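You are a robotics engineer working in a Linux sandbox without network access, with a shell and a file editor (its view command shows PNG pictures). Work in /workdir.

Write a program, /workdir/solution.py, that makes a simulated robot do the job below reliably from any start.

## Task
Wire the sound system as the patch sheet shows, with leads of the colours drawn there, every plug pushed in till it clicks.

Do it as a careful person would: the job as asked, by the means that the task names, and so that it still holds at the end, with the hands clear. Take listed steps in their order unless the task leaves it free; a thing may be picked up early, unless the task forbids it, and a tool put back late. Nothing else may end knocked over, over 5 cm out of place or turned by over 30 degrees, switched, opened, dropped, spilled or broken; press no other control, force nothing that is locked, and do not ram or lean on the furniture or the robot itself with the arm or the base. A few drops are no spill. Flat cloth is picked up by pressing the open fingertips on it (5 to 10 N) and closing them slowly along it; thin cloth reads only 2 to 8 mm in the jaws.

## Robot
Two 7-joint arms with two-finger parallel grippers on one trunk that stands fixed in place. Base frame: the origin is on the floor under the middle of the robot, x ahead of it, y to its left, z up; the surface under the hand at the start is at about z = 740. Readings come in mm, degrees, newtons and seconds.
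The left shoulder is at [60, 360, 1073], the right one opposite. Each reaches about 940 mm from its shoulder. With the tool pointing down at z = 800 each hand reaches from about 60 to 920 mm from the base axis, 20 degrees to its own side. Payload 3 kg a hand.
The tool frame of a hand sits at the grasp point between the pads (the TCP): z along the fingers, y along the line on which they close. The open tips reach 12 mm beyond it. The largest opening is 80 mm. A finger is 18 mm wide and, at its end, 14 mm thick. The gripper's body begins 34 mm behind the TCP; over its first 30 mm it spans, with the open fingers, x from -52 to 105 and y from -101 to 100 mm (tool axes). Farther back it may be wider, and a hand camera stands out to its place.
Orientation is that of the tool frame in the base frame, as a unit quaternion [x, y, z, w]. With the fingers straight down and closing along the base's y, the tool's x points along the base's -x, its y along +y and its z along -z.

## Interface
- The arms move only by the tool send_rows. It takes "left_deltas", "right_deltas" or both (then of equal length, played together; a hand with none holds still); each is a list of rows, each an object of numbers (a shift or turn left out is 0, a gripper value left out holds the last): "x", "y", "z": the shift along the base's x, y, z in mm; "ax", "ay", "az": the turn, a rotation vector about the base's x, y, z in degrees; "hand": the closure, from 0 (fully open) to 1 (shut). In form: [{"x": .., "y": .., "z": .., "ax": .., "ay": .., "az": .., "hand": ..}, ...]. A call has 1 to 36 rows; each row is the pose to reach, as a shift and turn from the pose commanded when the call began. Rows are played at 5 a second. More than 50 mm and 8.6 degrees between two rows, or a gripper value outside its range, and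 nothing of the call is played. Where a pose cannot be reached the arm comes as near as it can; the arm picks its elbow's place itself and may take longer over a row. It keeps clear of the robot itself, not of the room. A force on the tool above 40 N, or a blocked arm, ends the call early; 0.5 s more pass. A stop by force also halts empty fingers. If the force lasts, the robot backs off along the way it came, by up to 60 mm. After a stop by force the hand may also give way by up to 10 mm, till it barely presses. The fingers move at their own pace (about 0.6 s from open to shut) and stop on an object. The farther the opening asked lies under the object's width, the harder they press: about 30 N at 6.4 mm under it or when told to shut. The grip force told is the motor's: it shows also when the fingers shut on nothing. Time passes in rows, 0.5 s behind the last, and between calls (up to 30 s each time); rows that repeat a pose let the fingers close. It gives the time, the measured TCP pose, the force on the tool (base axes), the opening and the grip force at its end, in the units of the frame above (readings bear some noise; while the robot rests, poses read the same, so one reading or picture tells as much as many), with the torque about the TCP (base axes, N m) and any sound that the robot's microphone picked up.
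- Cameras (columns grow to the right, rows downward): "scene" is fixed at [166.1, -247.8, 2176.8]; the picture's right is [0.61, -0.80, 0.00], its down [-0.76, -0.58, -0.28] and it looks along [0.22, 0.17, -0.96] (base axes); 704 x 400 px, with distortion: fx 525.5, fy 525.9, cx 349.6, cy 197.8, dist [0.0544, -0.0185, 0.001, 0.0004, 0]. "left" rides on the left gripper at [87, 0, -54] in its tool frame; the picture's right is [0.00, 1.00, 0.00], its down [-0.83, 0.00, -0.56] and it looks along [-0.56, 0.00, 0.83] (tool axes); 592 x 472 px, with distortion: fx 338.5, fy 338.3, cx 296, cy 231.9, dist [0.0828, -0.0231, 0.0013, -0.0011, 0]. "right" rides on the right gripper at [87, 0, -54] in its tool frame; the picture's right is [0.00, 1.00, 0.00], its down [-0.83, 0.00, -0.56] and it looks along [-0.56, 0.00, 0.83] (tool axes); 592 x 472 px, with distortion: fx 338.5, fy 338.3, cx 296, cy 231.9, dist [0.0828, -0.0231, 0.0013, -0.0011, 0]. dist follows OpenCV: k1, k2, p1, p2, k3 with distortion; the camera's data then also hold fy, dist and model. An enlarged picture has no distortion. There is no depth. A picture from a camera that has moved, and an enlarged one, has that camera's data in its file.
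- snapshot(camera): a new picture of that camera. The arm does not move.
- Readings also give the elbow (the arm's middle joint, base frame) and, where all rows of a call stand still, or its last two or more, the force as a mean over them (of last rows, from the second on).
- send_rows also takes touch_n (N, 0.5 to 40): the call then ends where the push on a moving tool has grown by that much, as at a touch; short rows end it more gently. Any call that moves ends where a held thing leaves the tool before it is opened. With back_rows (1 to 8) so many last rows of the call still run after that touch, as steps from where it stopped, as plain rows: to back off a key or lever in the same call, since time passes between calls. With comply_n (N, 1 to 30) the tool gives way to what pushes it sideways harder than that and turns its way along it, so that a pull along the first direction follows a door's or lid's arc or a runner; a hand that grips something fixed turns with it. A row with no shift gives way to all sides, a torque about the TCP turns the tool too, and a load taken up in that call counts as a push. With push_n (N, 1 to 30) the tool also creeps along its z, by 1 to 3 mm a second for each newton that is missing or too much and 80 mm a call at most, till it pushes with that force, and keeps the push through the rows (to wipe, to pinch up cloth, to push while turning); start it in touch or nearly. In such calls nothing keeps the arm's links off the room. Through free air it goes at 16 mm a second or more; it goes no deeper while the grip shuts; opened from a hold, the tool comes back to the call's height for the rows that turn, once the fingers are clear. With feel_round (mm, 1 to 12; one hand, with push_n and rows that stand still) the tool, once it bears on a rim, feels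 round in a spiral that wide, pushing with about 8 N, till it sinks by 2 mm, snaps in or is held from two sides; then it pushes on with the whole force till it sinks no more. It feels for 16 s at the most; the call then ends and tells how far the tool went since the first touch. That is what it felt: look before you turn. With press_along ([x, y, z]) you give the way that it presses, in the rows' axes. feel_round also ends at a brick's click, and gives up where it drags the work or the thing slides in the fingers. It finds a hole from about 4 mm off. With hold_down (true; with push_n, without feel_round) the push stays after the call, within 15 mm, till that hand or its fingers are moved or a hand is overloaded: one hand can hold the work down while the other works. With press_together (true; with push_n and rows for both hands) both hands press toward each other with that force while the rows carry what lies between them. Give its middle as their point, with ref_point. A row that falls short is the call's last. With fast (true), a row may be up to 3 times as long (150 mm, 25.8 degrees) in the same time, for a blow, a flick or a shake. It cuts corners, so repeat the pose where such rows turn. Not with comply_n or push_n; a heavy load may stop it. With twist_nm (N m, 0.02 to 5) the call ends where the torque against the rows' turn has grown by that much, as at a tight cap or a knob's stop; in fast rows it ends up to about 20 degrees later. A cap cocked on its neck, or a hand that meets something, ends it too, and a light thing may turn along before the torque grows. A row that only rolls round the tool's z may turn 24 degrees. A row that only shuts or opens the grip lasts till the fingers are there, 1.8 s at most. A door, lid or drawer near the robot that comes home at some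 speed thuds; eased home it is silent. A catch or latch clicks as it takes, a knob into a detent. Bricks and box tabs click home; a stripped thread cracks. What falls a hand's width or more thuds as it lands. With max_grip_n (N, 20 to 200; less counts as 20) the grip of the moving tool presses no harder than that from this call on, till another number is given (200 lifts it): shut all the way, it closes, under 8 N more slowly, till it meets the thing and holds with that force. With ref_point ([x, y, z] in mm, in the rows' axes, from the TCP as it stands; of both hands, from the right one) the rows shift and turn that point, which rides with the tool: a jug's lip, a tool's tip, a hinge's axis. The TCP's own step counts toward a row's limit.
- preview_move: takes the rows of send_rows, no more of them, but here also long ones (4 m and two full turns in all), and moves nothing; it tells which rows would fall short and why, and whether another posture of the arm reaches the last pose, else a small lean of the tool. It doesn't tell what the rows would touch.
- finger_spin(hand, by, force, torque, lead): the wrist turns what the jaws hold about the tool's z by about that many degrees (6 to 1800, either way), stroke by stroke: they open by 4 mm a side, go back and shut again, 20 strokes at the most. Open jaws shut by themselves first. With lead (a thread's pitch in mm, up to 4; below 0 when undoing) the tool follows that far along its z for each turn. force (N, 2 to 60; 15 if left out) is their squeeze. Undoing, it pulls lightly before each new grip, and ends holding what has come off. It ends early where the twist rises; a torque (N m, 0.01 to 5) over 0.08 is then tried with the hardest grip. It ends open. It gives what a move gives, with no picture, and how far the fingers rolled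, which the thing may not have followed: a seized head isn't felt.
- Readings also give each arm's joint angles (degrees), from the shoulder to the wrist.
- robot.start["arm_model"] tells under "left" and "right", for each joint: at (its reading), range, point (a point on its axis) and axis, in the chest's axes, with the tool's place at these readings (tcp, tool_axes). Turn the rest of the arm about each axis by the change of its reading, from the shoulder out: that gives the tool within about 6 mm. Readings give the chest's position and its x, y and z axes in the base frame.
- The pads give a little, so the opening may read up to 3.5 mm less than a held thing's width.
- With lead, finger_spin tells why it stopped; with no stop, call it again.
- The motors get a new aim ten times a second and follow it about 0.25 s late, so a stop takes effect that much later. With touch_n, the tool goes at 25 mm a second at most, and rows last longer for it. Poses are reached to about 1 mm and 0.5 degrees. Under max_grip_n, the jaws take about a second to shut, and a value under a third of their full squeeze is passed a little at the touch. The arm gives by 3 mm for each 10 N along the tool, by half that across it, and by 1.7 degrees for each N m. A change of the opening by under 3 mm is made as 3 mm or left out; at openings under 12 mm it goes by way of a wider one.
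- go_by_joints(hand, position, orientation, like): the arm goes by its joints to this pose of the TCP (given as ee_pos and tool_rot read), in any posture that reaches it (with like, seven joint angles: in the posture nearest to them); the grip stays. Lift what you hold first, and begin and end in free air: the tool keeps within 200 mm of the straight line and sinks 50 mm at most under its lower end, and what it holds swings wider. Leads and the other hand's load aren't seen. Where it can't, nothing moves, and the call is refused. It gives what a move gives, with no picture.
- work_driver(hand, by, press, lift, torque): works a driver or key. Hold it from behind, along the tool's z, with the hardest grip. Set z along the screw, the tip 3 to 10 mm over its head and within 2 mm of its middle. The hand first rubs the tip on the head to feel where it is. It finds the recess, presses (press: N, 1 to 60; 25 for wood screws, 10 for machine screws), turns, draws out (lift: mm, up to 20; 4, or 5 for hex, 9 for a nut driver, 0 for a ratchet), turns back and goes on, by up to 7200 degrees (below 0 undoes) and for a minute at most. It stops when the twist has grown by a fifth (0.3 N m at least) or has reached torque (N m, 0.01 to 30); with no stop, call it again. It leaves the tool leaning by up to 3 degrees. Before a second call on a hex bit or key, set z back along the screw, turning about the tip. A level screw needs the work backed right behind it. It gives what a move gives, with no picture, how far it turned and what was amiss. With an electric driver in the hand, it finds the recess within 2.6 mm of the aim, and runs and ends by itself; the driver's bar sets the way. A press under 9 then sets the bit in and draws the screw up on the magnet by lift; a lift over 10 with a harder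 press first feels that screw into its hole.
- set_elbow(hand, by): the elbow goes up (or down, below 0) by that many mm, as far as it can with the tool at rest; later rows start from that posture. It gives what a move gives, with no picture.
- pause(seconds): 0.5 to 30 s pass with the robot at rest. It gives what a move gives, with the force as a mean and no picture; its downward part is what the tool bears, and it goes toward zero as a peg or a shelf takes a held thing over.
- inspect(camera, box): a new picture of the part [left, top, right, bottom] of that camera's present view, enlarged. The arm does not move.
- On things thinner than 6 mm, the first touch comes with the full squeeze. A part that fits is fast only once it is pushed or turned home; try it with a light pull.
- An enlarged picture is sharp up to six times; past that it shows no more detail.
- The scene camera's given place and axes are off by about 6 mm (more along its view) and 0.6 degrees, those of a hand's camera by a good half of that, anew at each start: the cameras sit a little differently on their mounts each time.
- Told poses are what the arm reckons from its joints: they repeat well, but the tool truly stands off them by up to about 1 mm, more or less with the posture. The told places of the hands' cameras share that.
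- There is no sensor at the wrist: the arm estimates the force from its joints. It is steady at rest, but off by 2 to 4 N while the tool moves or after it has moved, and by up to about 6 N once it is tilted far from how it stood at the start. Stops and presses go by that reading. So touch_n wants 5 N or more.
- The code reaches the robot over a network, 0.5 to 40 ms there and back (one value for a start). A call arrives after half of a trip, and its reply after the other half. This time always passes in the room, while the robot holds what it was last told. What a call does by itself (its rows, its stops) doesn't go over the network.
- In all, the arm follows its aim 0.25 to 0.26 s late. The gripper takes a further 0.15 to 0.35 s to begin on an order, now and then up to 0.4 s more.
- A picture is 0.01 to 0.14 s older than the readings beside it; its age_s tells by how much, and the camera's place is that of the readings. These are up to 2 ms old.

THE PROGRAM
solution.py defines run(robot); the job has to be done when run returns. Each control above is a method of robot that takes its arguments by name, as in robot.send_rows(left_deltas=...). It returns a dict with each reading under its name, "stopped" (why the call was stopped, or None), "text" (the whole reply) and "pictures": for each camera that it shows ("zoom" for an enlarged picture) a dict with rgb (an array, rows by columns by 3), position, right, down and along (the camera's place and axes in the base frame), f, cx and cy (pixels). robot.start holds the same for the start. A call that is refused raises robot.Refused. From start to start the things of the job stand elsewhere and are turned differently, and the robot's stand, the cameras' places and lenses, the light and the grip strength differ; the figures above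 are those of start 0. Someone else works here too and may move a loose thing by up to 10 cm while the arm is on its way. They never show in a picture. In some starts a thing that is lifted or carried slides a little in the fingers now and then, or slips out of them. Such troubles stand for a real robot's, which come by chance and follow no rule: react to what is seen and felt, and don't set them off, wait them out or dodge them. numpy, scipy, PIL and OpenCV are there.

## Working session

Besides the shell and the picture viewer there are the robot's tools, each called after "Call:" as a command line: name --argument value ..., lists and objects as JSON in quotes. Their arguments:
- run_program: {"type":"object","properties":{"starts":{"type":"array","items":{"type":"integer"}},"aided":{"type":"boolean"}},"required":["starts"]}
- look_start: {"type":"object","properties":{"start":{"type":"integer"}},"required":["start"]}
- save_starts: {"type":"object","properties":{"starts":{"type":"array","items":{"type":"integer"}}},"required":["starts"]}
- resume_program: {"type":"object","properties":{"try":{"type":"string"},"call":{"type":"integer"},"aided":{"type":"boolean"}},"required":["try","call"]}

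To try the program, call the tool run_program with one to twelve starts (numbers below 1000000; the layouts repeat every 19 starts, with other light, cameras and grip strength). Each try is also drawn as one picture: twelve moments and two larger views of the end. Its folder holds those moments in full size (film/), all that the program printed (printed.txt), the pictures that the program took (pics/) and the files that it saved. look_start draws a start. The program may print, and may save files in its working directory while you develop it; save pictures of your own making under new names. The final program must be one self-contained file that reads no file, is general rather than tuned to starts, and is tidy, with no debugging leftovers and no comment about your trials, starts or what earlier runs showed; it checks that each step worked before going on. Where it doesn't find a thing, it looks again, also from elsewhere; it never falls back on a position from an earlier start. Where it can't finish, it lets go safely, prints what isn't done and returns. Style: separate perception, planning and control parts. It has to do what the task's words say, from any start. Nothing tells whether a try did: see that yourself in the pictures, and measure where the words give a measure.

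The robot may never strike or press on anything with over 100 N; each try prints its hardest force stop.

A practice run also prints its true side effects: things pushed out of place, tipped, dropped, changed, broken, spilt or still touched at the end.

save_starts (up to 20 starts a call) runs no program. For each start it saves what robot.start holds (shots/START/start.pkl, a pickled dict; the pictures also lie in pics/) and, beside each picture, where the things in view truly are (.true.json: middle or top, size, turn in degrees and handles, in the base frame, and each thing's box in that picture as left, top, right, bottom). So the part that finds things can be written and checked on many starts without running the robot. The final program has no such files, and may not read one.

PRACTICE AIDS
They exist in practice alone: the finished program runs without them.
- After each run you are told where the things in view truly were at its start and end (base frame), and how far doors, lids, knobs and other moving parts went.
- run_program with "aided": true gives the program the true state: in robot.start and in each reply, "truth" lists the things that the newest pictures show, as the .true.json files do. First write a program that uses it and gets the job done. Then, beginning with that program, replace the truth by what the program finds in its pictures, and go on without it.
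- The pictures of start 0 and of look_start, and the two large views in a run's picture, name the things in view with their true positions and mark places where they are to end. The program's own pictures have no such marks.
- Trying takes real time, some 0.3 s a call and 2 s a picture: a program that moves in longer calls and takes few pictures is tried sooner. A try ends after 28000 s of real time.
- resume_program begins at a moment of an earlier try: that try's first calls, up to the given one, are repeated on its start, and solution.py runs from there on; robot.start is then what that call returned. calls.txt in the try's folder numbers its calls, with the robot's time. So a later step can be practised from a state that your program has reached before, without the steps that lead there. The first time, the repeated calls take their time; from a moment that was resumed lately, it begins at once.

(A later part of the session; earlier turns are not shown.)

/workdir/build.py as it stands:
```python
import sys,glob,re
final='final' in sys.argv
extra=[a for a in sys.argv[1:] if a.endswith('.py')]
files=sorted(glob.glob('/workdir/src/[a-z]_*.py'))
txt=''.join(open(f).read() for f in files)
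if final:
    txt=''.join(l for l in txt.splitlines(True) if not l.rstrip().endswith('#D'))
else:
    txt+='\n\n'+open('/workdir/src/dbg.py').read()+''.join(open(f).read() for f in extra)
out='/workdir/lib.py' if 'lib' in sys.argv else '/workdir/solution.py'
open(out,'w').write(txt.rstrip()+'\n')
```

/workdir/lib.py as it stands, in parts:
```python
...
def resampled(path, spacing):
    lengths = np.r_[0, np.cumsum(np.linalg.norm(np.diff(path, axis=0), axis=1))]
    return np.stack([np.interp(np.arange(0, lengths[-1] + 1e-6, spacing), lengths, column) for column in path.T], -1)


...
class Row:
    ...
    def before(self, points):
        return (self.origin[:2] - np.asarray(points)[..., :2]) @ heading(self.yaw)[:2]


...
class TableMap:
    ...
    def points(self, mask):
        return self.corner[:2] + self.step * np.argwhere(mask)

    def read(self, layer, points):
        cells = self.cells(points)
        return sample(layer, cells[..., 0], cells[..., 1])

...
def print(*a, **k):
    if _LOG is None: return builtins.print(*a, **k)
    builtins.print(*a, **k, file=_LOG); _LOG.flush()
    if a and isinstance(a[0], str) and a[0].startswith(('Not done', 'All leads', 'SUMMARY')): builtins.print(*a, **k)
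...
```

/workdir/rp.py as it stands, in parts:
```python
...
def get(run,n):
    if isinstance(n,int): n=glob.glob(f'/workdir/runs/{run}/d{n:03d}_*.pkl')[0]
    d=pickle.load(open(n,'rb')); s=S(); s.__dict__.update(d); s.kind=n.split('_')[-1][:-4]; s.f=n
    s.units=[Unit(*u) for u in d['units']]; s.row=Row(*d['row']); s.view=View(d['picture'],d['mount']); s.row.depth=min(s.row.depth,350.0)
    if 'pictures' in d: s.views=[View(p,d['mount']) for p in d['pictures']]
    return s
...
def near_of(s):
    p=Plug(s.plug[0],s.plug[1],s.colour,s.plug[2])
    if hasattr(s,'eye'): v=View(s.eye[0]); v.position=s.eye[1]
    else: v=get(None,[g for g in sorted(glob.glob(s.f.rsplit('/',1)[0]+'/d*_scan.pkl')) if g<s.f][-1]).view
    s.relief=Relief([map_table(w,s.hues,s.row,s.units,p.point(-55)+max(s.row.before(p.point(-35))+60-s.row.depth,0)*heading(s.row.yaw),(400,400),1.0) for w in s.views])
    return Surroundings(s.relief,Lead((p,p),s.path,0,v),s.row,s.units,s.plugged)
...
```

```bash
cd /workdir && python3 build.py lib && cat > t12.py <<'E'
from rp import *
import re,sys
def crossings(near):
    cord=resampled(near.cord,2.0)
    others=near.points[(near.along==-np.inf)&(near.row.before(near.points)>60)]
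    gaps,k=cKDTree(cord[:,:2]).query(others[:,:2])
    m=(gaps<12)&(others[:,2]<16)
    d=others[m,2]-cord[k[m],2]; kk=k[m]
    out=[]
    if m.sum():
        o=np.argsort(kk); kk=kk[o]; d=d[o]
        for part,dd in zip(np.split(kk,np.flatnonzero(np.diff(kk)>8)+1),np.split(d,np.flatnonzero(np.diff(kk)>8)+1)):
            if len(part)>15: out.append((int(2*np.median(part)),len(part),round(float(np.median(dd)),1),round(float(cord[int(np.median(part)),2]),1)))
    return out
for run in sorted(glob.glob('/workdir/runs/01[369]_start*'),key=lambda r:(int(r.split('start')[1])%19,r)):
    st=int(run.split('start')[1])
    if st%19 not in map(int,sys.argv[1].split(',')): continue
    L=open(run+'/log.txt').read().split('\n'); name=run.split('/')[-1]
    seen=set()
    for i,l in enumerate(L):
        if l.startswith('SCAN'):
            n,c=int(l.split()[1]),int(l.split()[2])
            if c in seen or not L[i+1].startswith('STEP'): continue
            seen.add(c)
            s=get(name,n); cl=get(name,n+1)
            if not hasattr(cl,'eye') or len(s.leads)<2: continue
            mine=[ld for ld in s.leads if min(np.linalg.norm(s.ends[j][0]-cl.plug[0]) for j in ld[0])<1]
            other=[ld for ld in s.leads if ld is not mine[0]][0] if mine else None
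            if other is None: continue
            dmin=cKDTree(mine[0][1]).query(other[1])[0].min()
            if dmin>4: continue
            later=[get(name,int(x.split()[1])) for x in L[i+1:] if x.startswith('SCAN') and int(x.split()[2])==c]
            later=[t for t in later if len(t.plugged)==len(s.plugged)+2 and len(t.ends)>=2][:1]
            drag=[round(min(np.linalg.norm(e[0]-s.ends[j][0]) for e in later[0].ends)) for j in other[0]] if later else None
            print(st%19,name,n,'colour',c,'plug',cl.plug[0][:2].round(),'drag',drag,crossings(near_of(cl)),flush=True)
E
(python3 t12.py 0,1,2,3,4,5,6,7,8 > /tmp/o1 & python3 t12.py 9,10,11,12,13,14,15,16,17,18 > /tmp/o2; wait); cat /tmp/o1 /tmp/o2
```

```text
0 013_start95 1 colour 0 plug [520. 212.] drag [1, 22] [(78, 63, -4.5, 6.5), (174, 45, 5.3, 2.7), (418, 53, 0.2, 6.3)]
0 013_start95 13 colour 1 plug [545.   5.] drag [2, 0] [(208, 103, 5.0, 2.0), (326, 132, 4.0, 2.0), (418, 72, 0.0, 6.5)]
0 016_start114 1 colour 0 plug [520. 213.] drag [1, 22] [(74, 69, -5.5, 6.5), (172, 45, 5.6, 2.4), (418, 67, 1.5, 5.0)]
0 016_start114 13 colour 1 plug [545.   6.] drag [2, 1] [(206, 120, 3.0, 2.0), (322, 135, 4.0, 2.0), (418, 110, 1.5, 5.0)]
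2 013_start97 1 colour 0 plug [601. 360.] drag [23, 2] [(94, 60, -2.0, 5.0), (186, 47, 5.5, 3.5), (416, 50, 0.0, 6.5)]
2 016_start116 1 colour 0 plug [601. 361.] drag [23, 3] [(94, 59, -3.0, 5.0), (186, 37, 6.6, 2.8), (418, 56, 0.0, 6.5)]
4 013_start99 13 colour 1 plug [522.   5.] drag [1, 19] [(92, 126, 3.5, 3.5), (170, 267, 5.0, 2.0), (418, 97, 0.0, 6.5)]
4 013_start99 25 colour 2 plug [ 443. -134.] drag [84, 65] [(140, 78, -3.3, 6.1), (207, 134, 0.5, 8.0), (252, 56, -1.1, 4.5), (342, 97, 5.0, 2.0), (418, 68, 0.0, 6.5)]
4 019_start118 13 colour 1 plug [521.   3.] drag [1, 9] [(97, 134, 6.0, 2.0), (170, 237, 5.0, 2.0), (420, 83, 0.0, 6.5)]
4 019_start118 25 colour 2 plug [ 441. -136.] drag [157, 92] [(142, 89, -4.6, 7.4), (214, 74, -2.5, 6.5), (252, 61, -2.0, 5.0), (344, 103, 3.5, 3.5), (420, 64, 0.0, 6.5)]
5 019_start119 33 colour 2 plug [482. -87.] drag [95, 95] [(932, 61, 1.5, 5.0)]
10 013_start105 31 colour 2 plug [ 477. -113.] drag [149, 149] [(154, 204, -0.2, 5.0), (420, 108, 1.5, 5.0)]
12 016_start107 27 colour 2 plug [ 491. -274.] drag [1, 21] [(68, 224, 4.5, 2.0), (120, 66, 2.0, 2.0), (212, 84, 3.0, 2.0), (422, 75, 1.5, 5.0)]
12 019_start126 31 colour 2 plug [ 489. -274.] drag [2, 8] [(66, 220, 3.0, 3.5), (118, 65, 2.0, 2.0), (210, 87, 3.0, 2.0), (414, 50, 1.5, 5.0)]
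13 016_start108 13 colour 1 plug [573.   4.] drag [96, 52] [(45, 76, 2.4, 3.5), (126, 74, 4.0, 2.0), (252, 72, 3.5, 3.5), (336, 73, -4.5, 6.5), (418, 56, -1.5, 8.0)]
13 016_start108 29 colour 2 plug [ 587. -246.] drag [119, 96] [(158, 59, 1.0, 2.0), (238, 86, 4.0, 2.0), (420, 89, 0.0, 6.5)]
13 019_start108 13 colour 1 plug [572.   4.] drag [102, 62] [(46, 81, 3.5, 3.5), (124, 75, 5.0, 2.0), (252, 74, 3.9, 3.3), (336, 67, -3.5, 6.5), (420, 78, -1.5, 8.0)]
13 019_start108 38 colour 2 plug [ 588. -247.] drag [119, 92] [(158, 43, -0.5, 3.5), (238, 96, 4.5, 2.0), (420, 96, -1.5, 8.0)]
14 016_start109 27 colour 2 plug [ 481. -268.] drag [7, 27] [(106, 100, 4.2, 3.5), (160, 87, -3.0, 8.0), (418, 77, 0.0, 6.5)]
15 016_start110 1 colour 0 plug [524. 189.] drag [1, 3] [(54, 45, -5.3, 6.5), (90, 61, -3.0, 5.0), (156, 73, 4.0, 2.0), (418, 48, 1.5, 5.0)]
15 019_start110 1 colour 0 plug [524. 188.] drag [2, 1] [(54, 49, -6.0, 8.0), (90, 57, -3.6, 6.1), (156, 85, 3.6, 2.0), (420, 57, 0.0, 6.5)]
17 016_start112 1 colour 0 plug [622. 423.] drag [40, 1] [(90, 61, 5.0, 2.0), (172, 48, -2.3, 6.1), (214, 51, -5.0, 8.0), (298, 58, -3.9, 6.5), (418, 85, 0.0, 6.5)]
18 016_start113 32 colour 2 plug [545.  -9.] drag [1, 1] [(320, 72, -0.5, 5.0), (416, 138, -1.8, 6.5)]
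```

```bash
cd /workdir && python3 build.py && wc -l src/*.py solution.py && cat build.py && cat ev.sh
```

```text
   255 src/a_base.py
   194 src/b_row.py
   118 src/c_sheet.py
   369 src/d_leads.py
    63 src/dbg.py
   277 src/e_plan.py
   148 src/y_arm.py
   490 src/z_job.py
  1916 solution.py
  3830 total
import sys,glob,re
final='final' in sys.argv
extra=[a for a in sys.argv[1:] if a.endswith('.py')]
files=sorted(glob.glob('/workdir/src/[a-z]_*.py'))
txt=''.join(open(f).read() for f in files)
if final:
    txt=''.join(l for l in txt.splitlines(True) if not l.rstrip().endswith('#D'))
else:
    txt+='\n\n'+open('/workdir/src/dbg.py').read()+''.join(open(f).read() for f in extra)
out='/workdir/lib.py' if 'lib' in sys.argv else '/workdir/solution.py'
open(out,'w').write(txt.rstrip()+'\n')
#!/bin/bash
# ev.sh RUN [from-pattern]
grep -v "^   t\|^  \|^adjust\|^sheet\|^locate" runs/$1/log.txt | sed 's/Grasp(position=array(/G(/g; s/np.float64//g; s/gate=array//g; s/\([0-9]\.[0-9]\)[0-9]\{2,\}/\1/g; s/opening=/o/g; s/, along=/ a/g; s/, hover=/ h/g; s/, tilt=/ t/g; s/), yaw=/ y/g' | cut -c1-${2:-230}
```

Call:
run_program --starts '[127,128,129,130,131,132,133,134,135,136,137,138]'

```text
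start 127: the program ran to its end; ended at 856 s after 390 calls; force stops 0; side effects: none; picture: runs/026_start127/film.png
truly, at the start (base frame, mm): jack lead middle [477.0, 345.0, 743.0]; jack plug middle [617.0, 371.0, 748.0], turned -93.0 degrees; jack plug middle [613.0, 303.0, 748.0], turned -93.0 degrees; jack lead middle [440.0, 169.0, 743.0]; jack plug middle [571.0, 224.0, 748.0], turned -81.0 degrees; jack plug middle [582.0, 157.0, 748.0], turned -81.0 degrees; jack lead middle [444.0, -29.0, 745.0]; jack plug middle [548.0, 69.0, 748.0], turned -60.0 degrees; jack plug middle [582.0, 8.0, 748.0], turned -62.0 degrees; jack lead middle [427.0, -23.0, 746.0]; jack plug middle [571.0, -68.0, 748.0], turned -119.0 degrees; jack plug middle [520.0, -120.0, 748.0], turned -121.0 degrees; jack lead middle [455.0, -232.0, 743.0]; jack plug middle [587.0, -178.0, 748.0], turned -82.0 degrees; jack plug middle [598.0, -245.0, 748.0], turned -82.0 degrees; jack lead middle [359.0, -248.0, 744.0]
truly, at the end (base frame, mm): jack lead middle [549.0, 237.0, 765.0]; jack plug middle [684.0, 300.0, 787.0], turned -90.0 degrees; jack plug middle [684.0, 178.0, 786.0], turned -90.0 degrees; jack lead middle [549.0, 193.0, 764.0]; jack plug middle [684.0, 255.0, 786.0], turned -90.0 degrees; jack plug middle [684.0, 133.0, 786.0], turned -90.0 degrees; jack lead middle [563.0, -41.0, 765.0]; jack plug middle [684.0, 43.0, 786.0], turned -90.0 degrees; jack plug middle [684.0, -169.0, 786.0], turned -91.0 degrees; jack lead middle [557.0, -26.0, 765.0]; jack plug middle [684.0, 88.0, 786.0], turned -90.0 degrees; jack plug middle [684.0, -124.0, 786.0], turned -90.0 degrees; jack lead middle [586.0, -218.0, 776.0]; jack plug middle [684.0,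 -47.0, 786.0], turned -90.0 degrees; jack plug middle [677.0, -393.0, 786.0], turned -87.0 degrees; jack lead middle [584.0, -184.0, 778.0]
All leads are wired.
SUMMARY {'STEP': 15, 'SCAN': 14, 'FETCH': 1, 'MISSED': 0, 'PUSH': 13, 'snap': 12, 'RESEAT': 0, 'SNAG': 0, 'TRACK': 0, 'pop': 0, 'thud': 0} real 1554

start 128: the program ran to its end; ended at 793 s after 361 calls; force stops 0; side effects: none; picture: runs/026_start128/film.png
truly, at the start (base frame, mm): jack lead middle [375.0, 332.0, 743.0]; jack plug middle [516.0, 350.0, 748.0], turned -97.0 degrees; jack plug middle [508.0, 282.0, 748.0], turned -97.0 degrees; jack lead middle [351.0, 191.0, 743.0]; jack plug middle [490.0, 230.0, 748.0], turned -87.0 degrees; jack plug middle [489.0, 169.0, 748.0], turned -86.0 degrees; jack lead middle [337.0, 61.0, 746.0]; jack plug middle [477.0, 53.0, 748.0], turned 91.0 degrees; jack plug middle [449.0, -1.0, 750.0], turned 52.0 degrees; jack lead middle [362.0, -51.0, 743.0]; jack plug middle [505.0, -59.0, 748.0], turned -107.0 degrees; jack plug middle [485.0, -124.0, 748.0], turned -107.0 degrees; jack lead middle [353.0, -258.0, 745.0]; jack plug middle [486.0, -199.0, 748.0], turned -76.0 degrees; jack plug middle [493.0, -264.0, 748.0], turned -80.0 degrees; jack lead middle [374.0, -337.0, 745.0]
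truly, at the end (base frame, mm): jack lead middle [449.0, 242.0, 766.0]; jack plug middle [584.0, 311.0, 786.0], turned -89.0 degrees; jack plug middle [584.0, 177.0, 786.0], turned -90.0 degrees; jack lead middle [450.0, 200.0, 764.0]; jack plug middle [584.0, 266.0, 786.0], turned -90.0 degrees; jack plug middle [584.0, 132.0, 786.0], turned -90.0 degrees; jack lead middle [460.0, -49.0, 768.0]; jack plug middle [584.0, -169.0, 786.0], turned 89.0 degrees; jack plug middle [584.0, 42.0, 786.0], turned 90.0 degrees; jack lead middle [456.0, -26.0, 765.0]; jack plug middle [584.0, 87.0, 786.0], turned -90.0 degrees; jack plug middle [584.0, -125.0, 786.0], turned -90.0 degrees; jack lead middle [484.0, -171.0, 774.0]; jack plug middle [584.0, -3.0, 786.0], turned -90.0 degrees; jack plug middle [583.0, -340.0, 786.0], turned -90.0 degrees; jack lead middle [483.0, -215.0, 776.0]
All leads are wired.
SUMMARY {'STEP': 13, 'SCAN': 13, 'FETCH': 1, 'MISSED': 0, 'PUSH': 12, 'snap': 12, 'RESEAT': 0, 'SNAG': 0, 'TRACK': 2, 'pop': 0, 'thud': 0} real 1425

start 129: the program ran to its end; ended at 889 s after 390 calls; force stops 0; side effects: none; picture: runs/026_start129/film.png
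truly, at the start (base frame, mm): jack lead middle [433.0, 254.0, 745.0]; jack plug middle [565.0, 307.0, 748.0], turned -80.0 degrees; jack plug middle [574.0, 239.0, 748.0], turned -81.0 degrees; jack lead middle [393.0, 187.0, 745.0]; jack plug middle [534.0, 184.0, 748.0], turned -106.0 degrees; jack plug middle [519.0, 115.0, 748.0], turned -106.0 degrees; jack lead middle [399.0, 43.0, 743.0]; jack plug middle [541.0, 37.0, 748.0], turned -106.0 degrees; jack plug middle [522.0, -28.0, 748.0], turned -106.0 degrees; jack lead middle [418.0, -119.0, 743.0]; jack plug middle [560.0, -123.0, 748.0], turned -105.0 degrees; jack plug middle [542.0, -188.0, 748.0], turned -105.0 degrees; jack lead middle [393.0, -238.0, 746.0]; jack plug middle [523.0, -226.0, 750.0], turned 103.0 degrees; jack plug middle [517.0, -297.0, 748.0], turned 60.0 degrees; jack lead middle [390.0, -364.0, 743.0]
truly, at the end (base frame, mm): jack lead middle [495.0, 187.0, 766.0]; jack plug middle [634.0, 250.0, 786.0], turned -90.0 degrees; jack plug middle [624.0, 119.0, 786.0], turned -88.0 degrees; jack lead middle [504.0, 124.0, 766.0]; jack plug middle [634.0, 205.0, 786.0], turned -90.0 degrees; jack plug middle [626.0, 74.0, 786.0], turned -88.0 degrees; jack lead middle [502.0, -76.0, 764.0]; jack plug middle [628.0, 29.0, 786.0], turned -88.0 degrees; jack plug middle [634.0, -174.0, 786.0], turned -90.0 degrees; jack lead middle [503.0, -120.0, 764.0]; jack plug middle [629.0, -16.0, 786.0], turned -88.0 degrees; jack plug middle [634.0, -219.0, 786.0], turned -90.0 degrees; jack lead middle [525.0, -229.0, 779.0]; jack plug middle [619.0, -399.0, 786.0], turned 92.0 degrees; jack plug middle [631.0, -61.0, 786.0], turned 93.0 degrees; jack lead middle [532.0, -278.0, 783.0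]
All leads are wired.
SUMMARY {'STEP': 15, 'SCAN': 15, 'FETCH': 3, 'MISSED': 0, 'PUSH': 12, 'snap': 12, 'RESEAT': 0, 'SNAG': 0, 'TRACK': 1, 'pop': 0, 'thud': 1} real 1555

start 130: the program ran to its end; ended at 704 s after 324 calls; force stops 0; side effects: none; picture: runs/026_start130/film.png
truly, at the start (base frame, mm): jack lead middle [311.0, 219.0, 743.0]; jack plug middle [433.0, 292.0, 748.0], turned -73.0 degrees; jack plug middle [453.0, 227.0, 748.0], turned -73.0 degrees; jack lead middle [374.0, 125.0, 743.0]; jack plug middle [513.0, 155.0, 748.0], turned -92.0 degrees; jack plug middle [511.0, 87.0, 748.0], turned -92.0 degrees; jack lead middle [342.0, -39.0, 743.0]; jack plug middle [467.0, 28.0, 748.0], turned -76.0 degrees; jack plug middle [484.0, -38.0, 748.0], turned -76.0 degrees; jack lead middle [366.0, -187.0, 743.0]; jack plug middle [492.0, -120.0, 748.0], turned -76.0 degrees; jack plug middle [508.0, -186.0, 748.0], turned -76.0 degrees; jack lead middle [322.0, -281.0, 743.0]; jack plug middle [457.0, -237.0, 748.0], turned -86.0 degrees; jack plug middle [462.0, -305.0, 748.0], turned -86.0 degrees; jack lead middle [321.0, -423.0, 743.0]
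truly, at the end (base frame, mm): jack lead middle [463.0, 148.0, 767.0]; jack plug middle [584.0, 83.0, 786.0], turned -90.0 degrees; jack plug middle [584.0, 212.0, 786.0], turned -90.0 degrees; jack lead middle [449.0, 193.0, 764.0]; jack plug middle [584.0, 257.0, 786.0], turned -90.0 degrees; jack plug middle [584.0, 128.0, 786.0], turned -90.0 degrees; jack lead middle [457.0, -67.0, 763.0]; jack plug middle [584.0, 38.0, 786.0], turned -90.0 degrees; jack plug middle [584.0, -174.0, 786.0], turned -90.0 degrees; jack lead middle [456.0, -114.0, 764.0]; jack plug middle [584.0, -7.0, 786.0], turned -90.0 degrees; jack plug middle [584.0, -219.0, 786.0], turned -90.0 degrees; jack lead middle [477.0, -217.0, 773.0]; jack plug middle [584.0, -52.0, 786.0], turned -90.0 degrees; jack plug middle [572.0, -392.0, 787.0], turned -97.0 degrees; jack lead middle [475.0, -261.0, 771.0]
All leads are wired.
SUMMARY {'STEP': 12, 'SCAN': 12, 'FETCH': 0, 'MISSED': 0, 'PUSH': 12, 'snap': 12, 'RESEAT': 0, 'SNAG': 0, 'TRACK': 1, 'pop': 0, 'thud': 0} real 1282

start 131: the program ran to its end; ended at 913 s after 412 calls; force stops 0; side effects: none; picture: runs/026_start131/film.png
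truly, at the start (base frame, mm): jack lead middle [489.0, 390.0, 746.0]; jack plug middle [588.0, 488.0, 748.0], turned -62.0 degrees; jack plug middle [632.0, 427.0, 748.0], turned -62.0 degrees; jack lead middle [430.0, 376.0, 744.0]; jack plug middle [564.0, 329.0, 748.0], turned -125.0 degrees; jack plug middle [527.0, 272.0, 748.0], turned -119.0 degrees; jack lead middle [492.0, 158.0, 743.0]; jack plug middle [625.0, 209.0, 748.0], turned -83.0 degrees; jack plug middle [633.0, 142.0, 748.0], turned -83.0 degrees; jack lead middle [418.0, 38.0, 743.0]; jack plug middle [552.0, 89.0, 748.0], turned -83.0 degrees; jack plug middle [560.0, 21.0, 748.0], turned -83.0 degrees; jack lead middle [480.0, -111.0, 745.0]; jack plug middle [616.0, -46.0, 748.0], turned -76.0 degrees; jack plug middle [613.0, -113.0, 748.0], turned -74.0 degrees; jack lead middle [460.0, -202.0, 745.0]
truly, at the end (base frame, mm): jack lead middle [549.0, 390.0, 764.0]; jack plug middle [684.0, 450.0, 786.0], turned -90.0 degrees; jack plug middle [684.0, 328.0, 786.0], turned -90.0 degrees; jack lead middle [549.0, 343.0, 765.0]; jack plug middle [684.0, 405.0, 787.0], turned -90.0 degrees; jack plug middle [684.0, 283.0, 786.0], turned -90.0 degrees; jack lead middle [557.0, 98.0, 765.0]; jack plug middle [684.0, 193.0, 786.0], turned -90.0 degrees; jack plug middle [684.0, -20.0, 786.0], turned -90.0 degrees; jack lead middle [558.0, 120.0, 765.0]; jack plug middle [684.0, 238.0, 786.0], turned -90.0 degrees; jack plug middle [684.0, 25.0, 786.0], turned -90.0 degrees; jack lead middle [584.0, -22.0, 773.0]; jack plug middle [684.0, 148.0, 786.0], turned -90.0 degrees; jack plug middle [684.0, -190.0, 786.0], turned -90.0 degrees; jack lead middle [584.0, -66.0, 774.0]
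All leads are wired.
SUMMARY {'STEP': 15, 'SCAN': 19, 'FETCH': 3, 'MISSED': 0, 'PUSH': 12, 'snap': 12, 'RESEAT': 0, 'SNAG': 0, 'TRACK': 0, 'pop': 0, 'thud': 0} real 1595

start 132: the program ran to its end; ended at 761 s after 349 calls; force stops 0; side effects: none; picture: runs/026_start132/film.png
truly, at the start (base frame, mm): jack lead middle [467.0, 440.0, 743.0]; jack plug middle [603.0, 483.0, 748.0], turned -86.0 degrees; jack plug middle [607.0, 415.0, 748.0], turned -86.0 degrees; jack lead middle [527.0, 251.0, 744.0]; jack plug middle [638.0, 338.0, 748.0], turned -65.0 degrees; jack plug middle [669.0, 279.0, 748.0], turned -65.0 degrees; jack lead middle [523.0, 215.0, 746.0]; jack plug middle [670.0, 216.0, 748.0], turned -97.0 degrees; jack plug middle [644.0, 147.0, 748.0], turned -105.0 degrees; jack lead middle [531.0, 36.0, 743.0]; jack plug middle [650.0, 110.0, 748.0], turned -68.0 degrees; jack plug middle [676.0, 47.0, 748.0], turned -68.0 degrees; jack lead middle [425.0, -62.0, 745.0]; jack plug middle [556.0, -6.0, 748.0], turned -79.0 degrees; jack plug middle [567.0, -73.0, 748.0], turned -83.0 degrees; jack lead middle [508.0, -123.0, 743.0]
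truly, at the end (base frame, mm): jack lead middle [599.0, 387.0, 765.0]; jack plug middle [734.0, 450.0, 786.0], turned -90.0 degrees; jack plug middle [734.0, 328.0, 786.0], turned -90.0 degrees; jack lead middle [599.0, 343.0, 764.0]; jack plug middle [734.0, 405.0, 786.0], turned -90.0 degrees; jack plug middle [734.0, 283.0, 786.0], turned -90.0 degrees; jack lead middle [608.0, 101.0, 765.0]; jack plug middle [734.0, 193.0, 786.0], turned -90.0 degrees; jack plug middle [734.0, -19.0, 786.0], turned -91.0 degrees; jack lead middle [608.0, 123.0, 764.0]; jack plug middle [734.0, 237.0, 786.0], turned -90.0 degrees; jack plug middle [734.0, 25.0, 786.0], turned -90.0 degrees; jack lead middle [633.0, -21.0, 774.0]; jack plug middle [734.0, 147.0, 786.0], turned -90.0 degrees; jack plug middle [733.0, -190.0, 787.0], turned -91.0 degrees; jack lead middle [634.0, -67.0, 772.0]
All leads are wired.
SUMMARY {'STEP': 13, 'SCAN': 13, 'FETCH': 1, 'MISSED': 0, 'PUSH': 12, 'snap': 12, 'RESEAT': 0, 'SNAG': 0, 'TRACK': 0, 'pop': 0, 'thud': 0} real 1390

start 133: the program ran to its end; ended at 699 s after 324 calls; force stops 0; side effects: none; picture: runs/026_start133/film.png
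truly, at the start (base frame, mm): jack lead middle [399.0, 239.0, 745.0]; jack plug middle [544.0, 281.0, 748.0], turned -86.0 degrees; jack plug middle [530.0, 215.0, 748.0], turned -82.0 degrees; jack lead middle [378.0, 160.0, 745.0]; jack plug middle [510.0, 167.0, 748.0], turned -104.0 degrees; jack plug middle [517.0, 103.0, 748.0], turned -102.0 degrees; jack lead middle [444.0, -84.0, 743.0]; jack plug middle [554.0, 11.0, 748.0], turned -61.0 degrees; jack plug middle [580.0, -52.0, 748.0], turned -64.0 degrees; jack lead middle [419.0, -157.0, 746.0]; jack plug middle [553.0, -115.0, 748.0], turned -88.0 degrees; jack plug middle [562.0, -182.0, 748.0], turned -87.0 degrees; jack lead middle [350.0, -220.0, 745.0]; jack plug middle [492.0, -235.0, 748.0], turned -106.0 degrees; jack plug middle [469.0, -298.0, 748.0], turned -111.0 degrees; jack lead middle [428.0, -460.0, 743.0]
truly, at the end (base frame, mm): jack lead middle [499.0, 188.0, 764.0]; jack plug middle [634.0, 250.0, 786.0], turned -90.0 degrees; jack plug middle [634.0, 128.0, 786.0], turned -90.0 degrees; jack lead middle [499.0, 142.0, 766.0]; jack plug middle [634.0, 205.0, 787.0], turned -90.0 degrees; jack plug middle [634.0, 83.0, 786.0], turned -90.0 degrees; jack lead middle [528.0, -84.0, 767.0]; jack plug middle [634.0, -7.0, 786.0], turned -90.0 degrees; jack plug middle [634.0, -219.0, 786.0], turned -90.0 degrees; jack lead middle [535.0, -76.0, 768.0]; jack plug middle [634.0, 37.0, 786.0], turned -90.0 degrees; jack plug middle [634.0, -174.0, 786.0], turned -91.0 degrees; jack lead middle [536.0, -211.0, 773.0]; jack plug middle [634.0, -53.0, 786.0], turned -90.0 degrees; jack plug middle [633.0, -390.0, 786.0], turned -91.0 degrees; jack lead middle [534.0, -265.0, 772.0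]
All leads are wired.
SUMMARY {'STEP': 12, 'SCAN': 12, 'FETCH': 0, 'MISSED': 0, 'PUSH': 12, 'snap': 12, 'RESEAT': 0, 'SNAG': 0, 'TRACK': 0, 'pop': 0, 'thud': 0} real 1290

start 134: the program ran to its end; ended at 708 s after 329 calls; force stops 0; side effects: none; picture: runs/026_start134/film.png
truly, at the start (base frame, mm): jack lead middle [287.0, 398.0, 743.0]; jack plug middle [433.0, 378.0, 748.0], turned -109.0 degrees; jack plug middle [402.0, 332.0, 748.0], turned -104.0 degrees; jack lead middle [345.0, 232.0, 743.0]; jack plug middle [484.0, 274.0, 748.0], turned -82.0 degrees; jack plug middle [483.0, 207.0, 748.0], turned -88.0 degrees; jack lead middle [341.0, 72.0, 743.0]; jack plug middle [463.0, 146.0, 748.0], turned -73.0 degrees; jack plug middle [483.0, 81.0, 748.0], turned -73.0 degrees; jack lead middle [334.0, -42.0, 743.0]; jack plug middle [475.0, -22.0, 748.0], turned -96.0 degrees; jack plug middle [469.0, -90.0, 748.0], turned -96.0 degrees; jack lead middle [368.0, -165.0, 743.0]; jack plug middle [508.0, -137.0, 748.0], turned -93.0 degrees; jack plug middle [505.0, -205.0, 748.0], turned -93.0 degrees; jack lead middle [392.0, -297.0, 743.0]
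truly, at the end (base frame, mm): jack lead middle [449.0, 286.0, 765.0]; jack plug middle [584.0, 350.0, 787.0], turned -90.0 degrees; jack plug middle [584.0, 228.0, 786.0], turned -90.0 degrees; jack lead middle [449.0, 245.0, 764.0]; jack plug middle [584.0, 305.0, 786.0], turned -90.0 degrees; jack plug middle [584.0, 183.0, 786.0], turned -90.0 degrees; jack lead middle [456.0, 32.0, 764.0]; jack plug middle [584.0, 137.0, 786.0], turned -90.0 degrees; jack plug middle [584.0, -75.0, 786.0], turned -90.0 degrees; jack lead middle [457.0, -14.0, 763.0]; jack plug middle [584.0, 92.0, 786.0], turned -90.0 degrees; jack plug middle [584.0, -119.0, 786.0], turned -90.0 degrees; jack lead middle [484.0, -121.0, 774.0]; jack plug middle [584.0, 47.0, 786.0], turned -90.0 degrees; jack plug middle [583.0, -290.0, 786.0], turned -91.0 degrees; jack lead middle [484.0, -166.0, 772.0]
All leads are wired.
SUMMARY {'STEP': 12, 'SCAN': 12, 'FETCH': 0, 'MISSED': 0, 'PUSH': 12, 'snap': 12, 'RESEAT': 0, 'SNAG': 0, 'TRACK': 0, 'pop': 0, 'thud': 0} real 1244

start 135: the program ran to its end; ended at 710 s after 332 calls; force stops 0; side effects: none; picture: runs/026_start135/film.png
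truly, at the start (base frame, mm): jack lead middle [429.0, 434.0, 745.0]; jack plug middle [572.0, 467.0, 748.0], turned -89.0 degrees; jack plug middle [562.0, 404.0, 748.0], turned -87.0 degrees; jack lead middle [472.0, 352.0, 745.0]; jack plug middle [611.0, 357.0, 748.0], turned -104.0 degrees; jack plug middle [603.0, 288.0, 748.0], turned -101.0 degrees; jack lead middle [467.0, 226.0, 743.0]; jack plug middle [608.0, 204.0, 748.0], turned -113.0 degrees; jack plug middle [581.0, 141.0, 748.0], turned -113.0 degrees; jack lead middle [471.0, 58.0, 743.0]; jack plug middle [610.0, 28.0, 748.0], turned -116.0 degrees; jack plug middle [580.0, -33.0, 748.0], turned -116.0 degrees; jack lead middle [422.0, -118.0, 743.0]; jack plug middle [560.0, -82.0, 748.0], turned -89.0 degrees; jack plug middle [561.0, -150.0, 748.0], turned -89.0 degrees; jack lead middle [438.0, -303.0, 743.0]
truly, at the end (base frame, mm): jack lead middle [549.0, 339.0, 768.0]; jack plug middle [684.0, 400.0, 786.0], turned -90.0 degrees; jack plug middle [684.0, 278.0, 786.0], turned -90.0 degrees; jack lead middle [557.0, 278.0, 767.0]; jack plug middle [684.0, 355.0, 786.0], turned -90.0 degrees; jack plug middle [684.0, 232.0, 786.0], turned -90.0 degrees; jack lead middle [557.0, 44.0, 764.0]; jack plug middle [684.0, 142.0, 786.0], turned -90.0 degrees; jack plug middle [684.0, -69.0, 786.0], turned -90.0 degrees; jack lead middle [559.0, 70.0, 764.0]; jack plug middle [684.0, 187.0, 786.0], turned -90.0 degrees; jack plug middle [684.0, -24.0, 786.0], turned -90.0 degrees; jack lead middle [584.0, -71.0, 772.0]; jack plug middle [684.0, 97.0, 786.0], turned -90.0 degrees; jack plug middle [684.0, -240.0, 786.0], turned -90.0 degrees; jack lead middle [584.0, -117.0, 773.0]
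All leads are wired.
SUMMARY {'STEP': 12, 'SCAN': 12, 'FETCH': 0, 'MISSED': 0, 'PUSH': 12, 'snap': 12, 'RESEAT': 0, 'SNAG': 0, 'TRACK': 0, 'pop': 0, 'thud': 0} real 1271

start 136: the program ran to its end; ended at 1010 s after 444 calls; force stops 1, the hardest at 40 N; side effects: none; picture: runs/026_start136/film.png
truly, at the start (base frame, mm): jack lead middle [383.0, 365.0, 743.0]; jack plug middle [522.0, 392.0, 748.0], turned -93.0 degrees; jack plug middle [519.0, 324.0, 748.0], turned -93.0 degrees; jack lead middle [351.0, 130.0, 744.0]; jack plug middle [455.0, 226.0, 748.0], turned -61.0 degrees; jack plug middle [489.0, 167.0, 748.0], turned -61.0 degrees; jack lead middle [336.0, 86.0, 744.0]; jack plug middle [476.0, 117.0, 748.0], turned -87.0 degrees; jack plug middle [472.0, 49.0, 748.0], turned -92.0 degrees; jack lead middle [303.0, -105.0, 743.0]; jack plug middle [422.0, -27.0, 748.0], turned -70.0 degrees; jack plug middle [445.0, -91.0, 748.0], turned -70.0 degrees; jack lead middle [385.0, -191.0, 743.0]; jack plug middle [524.0, -161.0, 748.0], turned -92.0 degrees; jack plug middle [522.0, -229.0, 748.0], turned -92.0 degrees; jack lead middle [373.0, -309.0, 743.0]
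truly, at the end (base frame, mm): jack lead middle [449.0, 239.0, 765.0]; jack plug middle [584.0, 300.0, 786.0], turned -90.0 degrees; jack plug middle [584.0, 178.0, 786.0], turned -90.0 degrees; jack lead middle [449.0, 191.0, 764.0]; jack plug middle [584.0, 255.0, 786.0], turned -90.0 degrees; jack plug middle [584.0, 133.0, 786.0], turned -90.0 degrees; jack lead middle [459.0, -54.0, 762.0]; jack plug middle [584.0, 43.0, 786.0], turned -90.0 degrees; jack plug middle [583.0, -169.0, 787.0], turned -91.0 degrees; jack lead middle [512.0, -57.0, 770.0]; jack plug middle [584.0, -124.0, 787.0], turned -91.0 degrees; jack plug middle [584.0, 87.0, 786.0], turned -89.0 degrees; jack lead middle [477.0, -169.0, 769.0]; jack plug middle [584.0, -3.0, 786.0], turned -89.0 degrees; jack plug middle [566.0, -341.0, 786.0], turned -91.0 degrees; jack lead middle [476.0, -213.0, 771.0]
All leads are wired.
SUMMARY {'STEP': 18, 'SCAN': 21, 'FETCH': 4, 'MISSED': 2, 'PUSH': 12, 'snap': 12, 'RESEAT': 0, 'SNAG': 0, 'TRACK': 1, 'pop': 0, 'thud': 0} real 1703

start 137: the program ran to its end; ended at 734 s after 332 calls; force stops 0; side effects: none; picture: runs/026_start137/film.png
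truly, at the start (base frame, mm): jack lead middle [389.0, 439.0, 743.0]; jack plug middle [531.0, 428.0, 748.0], turned -108.0 degrees; jack plug middle [510.0, 363.0, 748.0], turned -108.0 degrees; jack lead middle [358.0, 330.0, 743.0]; jack plug middle [491.0, 279.0, 748.0], turned -125.0 degrees; jack plug middle [452.0, 223.0, 748.0], turned -125.0 degrees; jack lead middle [337.0, 137.0, 745.0]; jack plug middle [477.0, 134.0, 748.0], turned -104.0 degrees; jack plug middle [465.0, 70.0, 748.0], turned -107.0 degrees; jack lead middle [396.0, 46.0, 743.0]; jack plug middle [529.0, -2.0, 748.0], turned -124.0 degrees; jack plug middle [494.0, -59.0, 748.0], turned -125.0 degrees; jack lead middle [339.0, -203.0, 745.0]; jack plug middle [452.0, -132.0, 748.0], turned -76.0 degrees; jack plug middle [492.0, -206.0, 748.0], turned -82.0 degrees; jack lead middle [315.0, -233.0, 744.0]
truly, at the end (base frame, mm): jack lead middle [449.0, 287.0, 766.0]; jack plug middle [584.0, 350.0, 786.0], turned -90.0 degrees; jack plug middle [584.0, 228.0, 786.0], turned -90.0 degrees; jack lead middle [449.0, 245.0, 764.0]; jack plug middle [584.0, 305.0, 786.0], turned -90.0 degrees; jack plug middle [584.0, 183.0, 786.0], turned -90.0 degrees; jack lead middle [457.0, 30.0, 764.0]; jack plug middle [584.0, 137.0, 786.0], turned -90.0 degrees; jack plug middle [584.0, -75.0, 786.0], turned -90.0 degrees; jack lead middle [457.0, -12.0, 763.0]; jack plug middle [584.0, 92.0, 786.0], turned -90.0 degrees; jack plug middle [584.0, -120.0, 786.0], turned -90.0 degrees; jack lead middle [486.0, -125.0, 772.0]; jack plug middle [584.0, 47.0, 786.0], turned -90.0 degrees; jack plug middle [583.0, -290.0, 786.0], turned -90.0 degrees; jack lead middle [485.0, -161.0, 773.0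]
All leads are wired.
SUMMARY {'STEP': 12, 'SCAN': 16, 'FETCH': 0, 'MISSED': 0, 'PUSH': 12, 'snap': 12, 'RESEAT': 0, 'SNAG': 0, 'TRACK': 0, 'pop': 0, 'thud': 0} real 1343

start 138: the program ran to its end; ended at 783 s after 349 calls; force stops 0; side effects: none; picture: runs/026_start138/film.png
truly, at the start (base frame, mm): jack lead middle [391.0, 347.0, 743.0]; jack plug middle [508.0, 427.0, 748.0], turned -69.0 degrees; jack plug middle [532.0, 364.0, 748.0], turned -69.0 degrees; jack lead middle [439.0, 210.0, 743.0]; jack plug middle [551.0, 298.0, 748.0], turned -66.0 degrees; jack plug middle [578.0, 236.0, 748.0], turned -65.0 degrees; jack lead middle [414.0, 61.0, 747.0]; jack plug middle [532.0, 137.0, 748.0], turned 131.0 degrees; jack plug middle [539.0, 82.0, 750.0], turned 89.0 degrees; jack lead middle [433.0, -5.0, 743.0]; jack plug middle [570.0, 34.0, 748.0], turned -86.0 degrees; jack plug middle [573.0, -35.0, 748.0], turned -93.0 degrees; jack lead middle [364.0, -130.0, 743.0]; jack plug middle [495.0, -86.0, 748.0], turned -85.0 degrees; jack plug middle [508.0, -156.0, 748.0], turned -89.0 degrees; jack lead middle [345.0, -244.0, 743.0]
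truly, at the end (base frame, mm): jack lead middle [500.0, 307.0, 766.0]; jack plug middle [634.0, 359.0, 787.0], turned -90.0 degrees; jack plug middle [634.0, 233.0, 786.0], turned -90.0 degrees; jack lead middle [501.0, 325.0, 764.0]; jack plug middle [634.0, 404.0, 786.0], turned -90.0 degrees; jack plug middle [634.0, 278.0, 786.0], turned -90.0 degrees; jack lead middle [509.0, 49.0, 767.0]; jack plug middle [634.0, -69.0, 786.0], turned 89.0 degrees; jack plug middle [634.0, 143.0, 786.0], turned 90.0 degrees; jack lead middle [507.0, 72.0, 766.0]; jack plug middle [634.0, 188.0, 786.0], turned -90.0 degrees; jack plug middle [634.0, -24.0, 786.0], turned -90.0 degrees; jack lead middle [554.0, -75.0, 786.0]; jack plug middle [630.0, -248.0, 786.0], turned -93.0 degrees; jack plug middle [634.0, 97.0, 786.0], turned -89.0 degrees; jack lead middle [537.0, -119.0, 787.0]
All leads are wired.
SUMMARY {'STEP': 12, 'SCAN': 24, 'FETCH': 0, 'MISSED': 0, 'PUSH': 12, 'snap': 12, 'RESEAT': 0, 'SNAG': 0, 'TRACK': 1, 'pop': 0, 'thud': 0} real 1385
```

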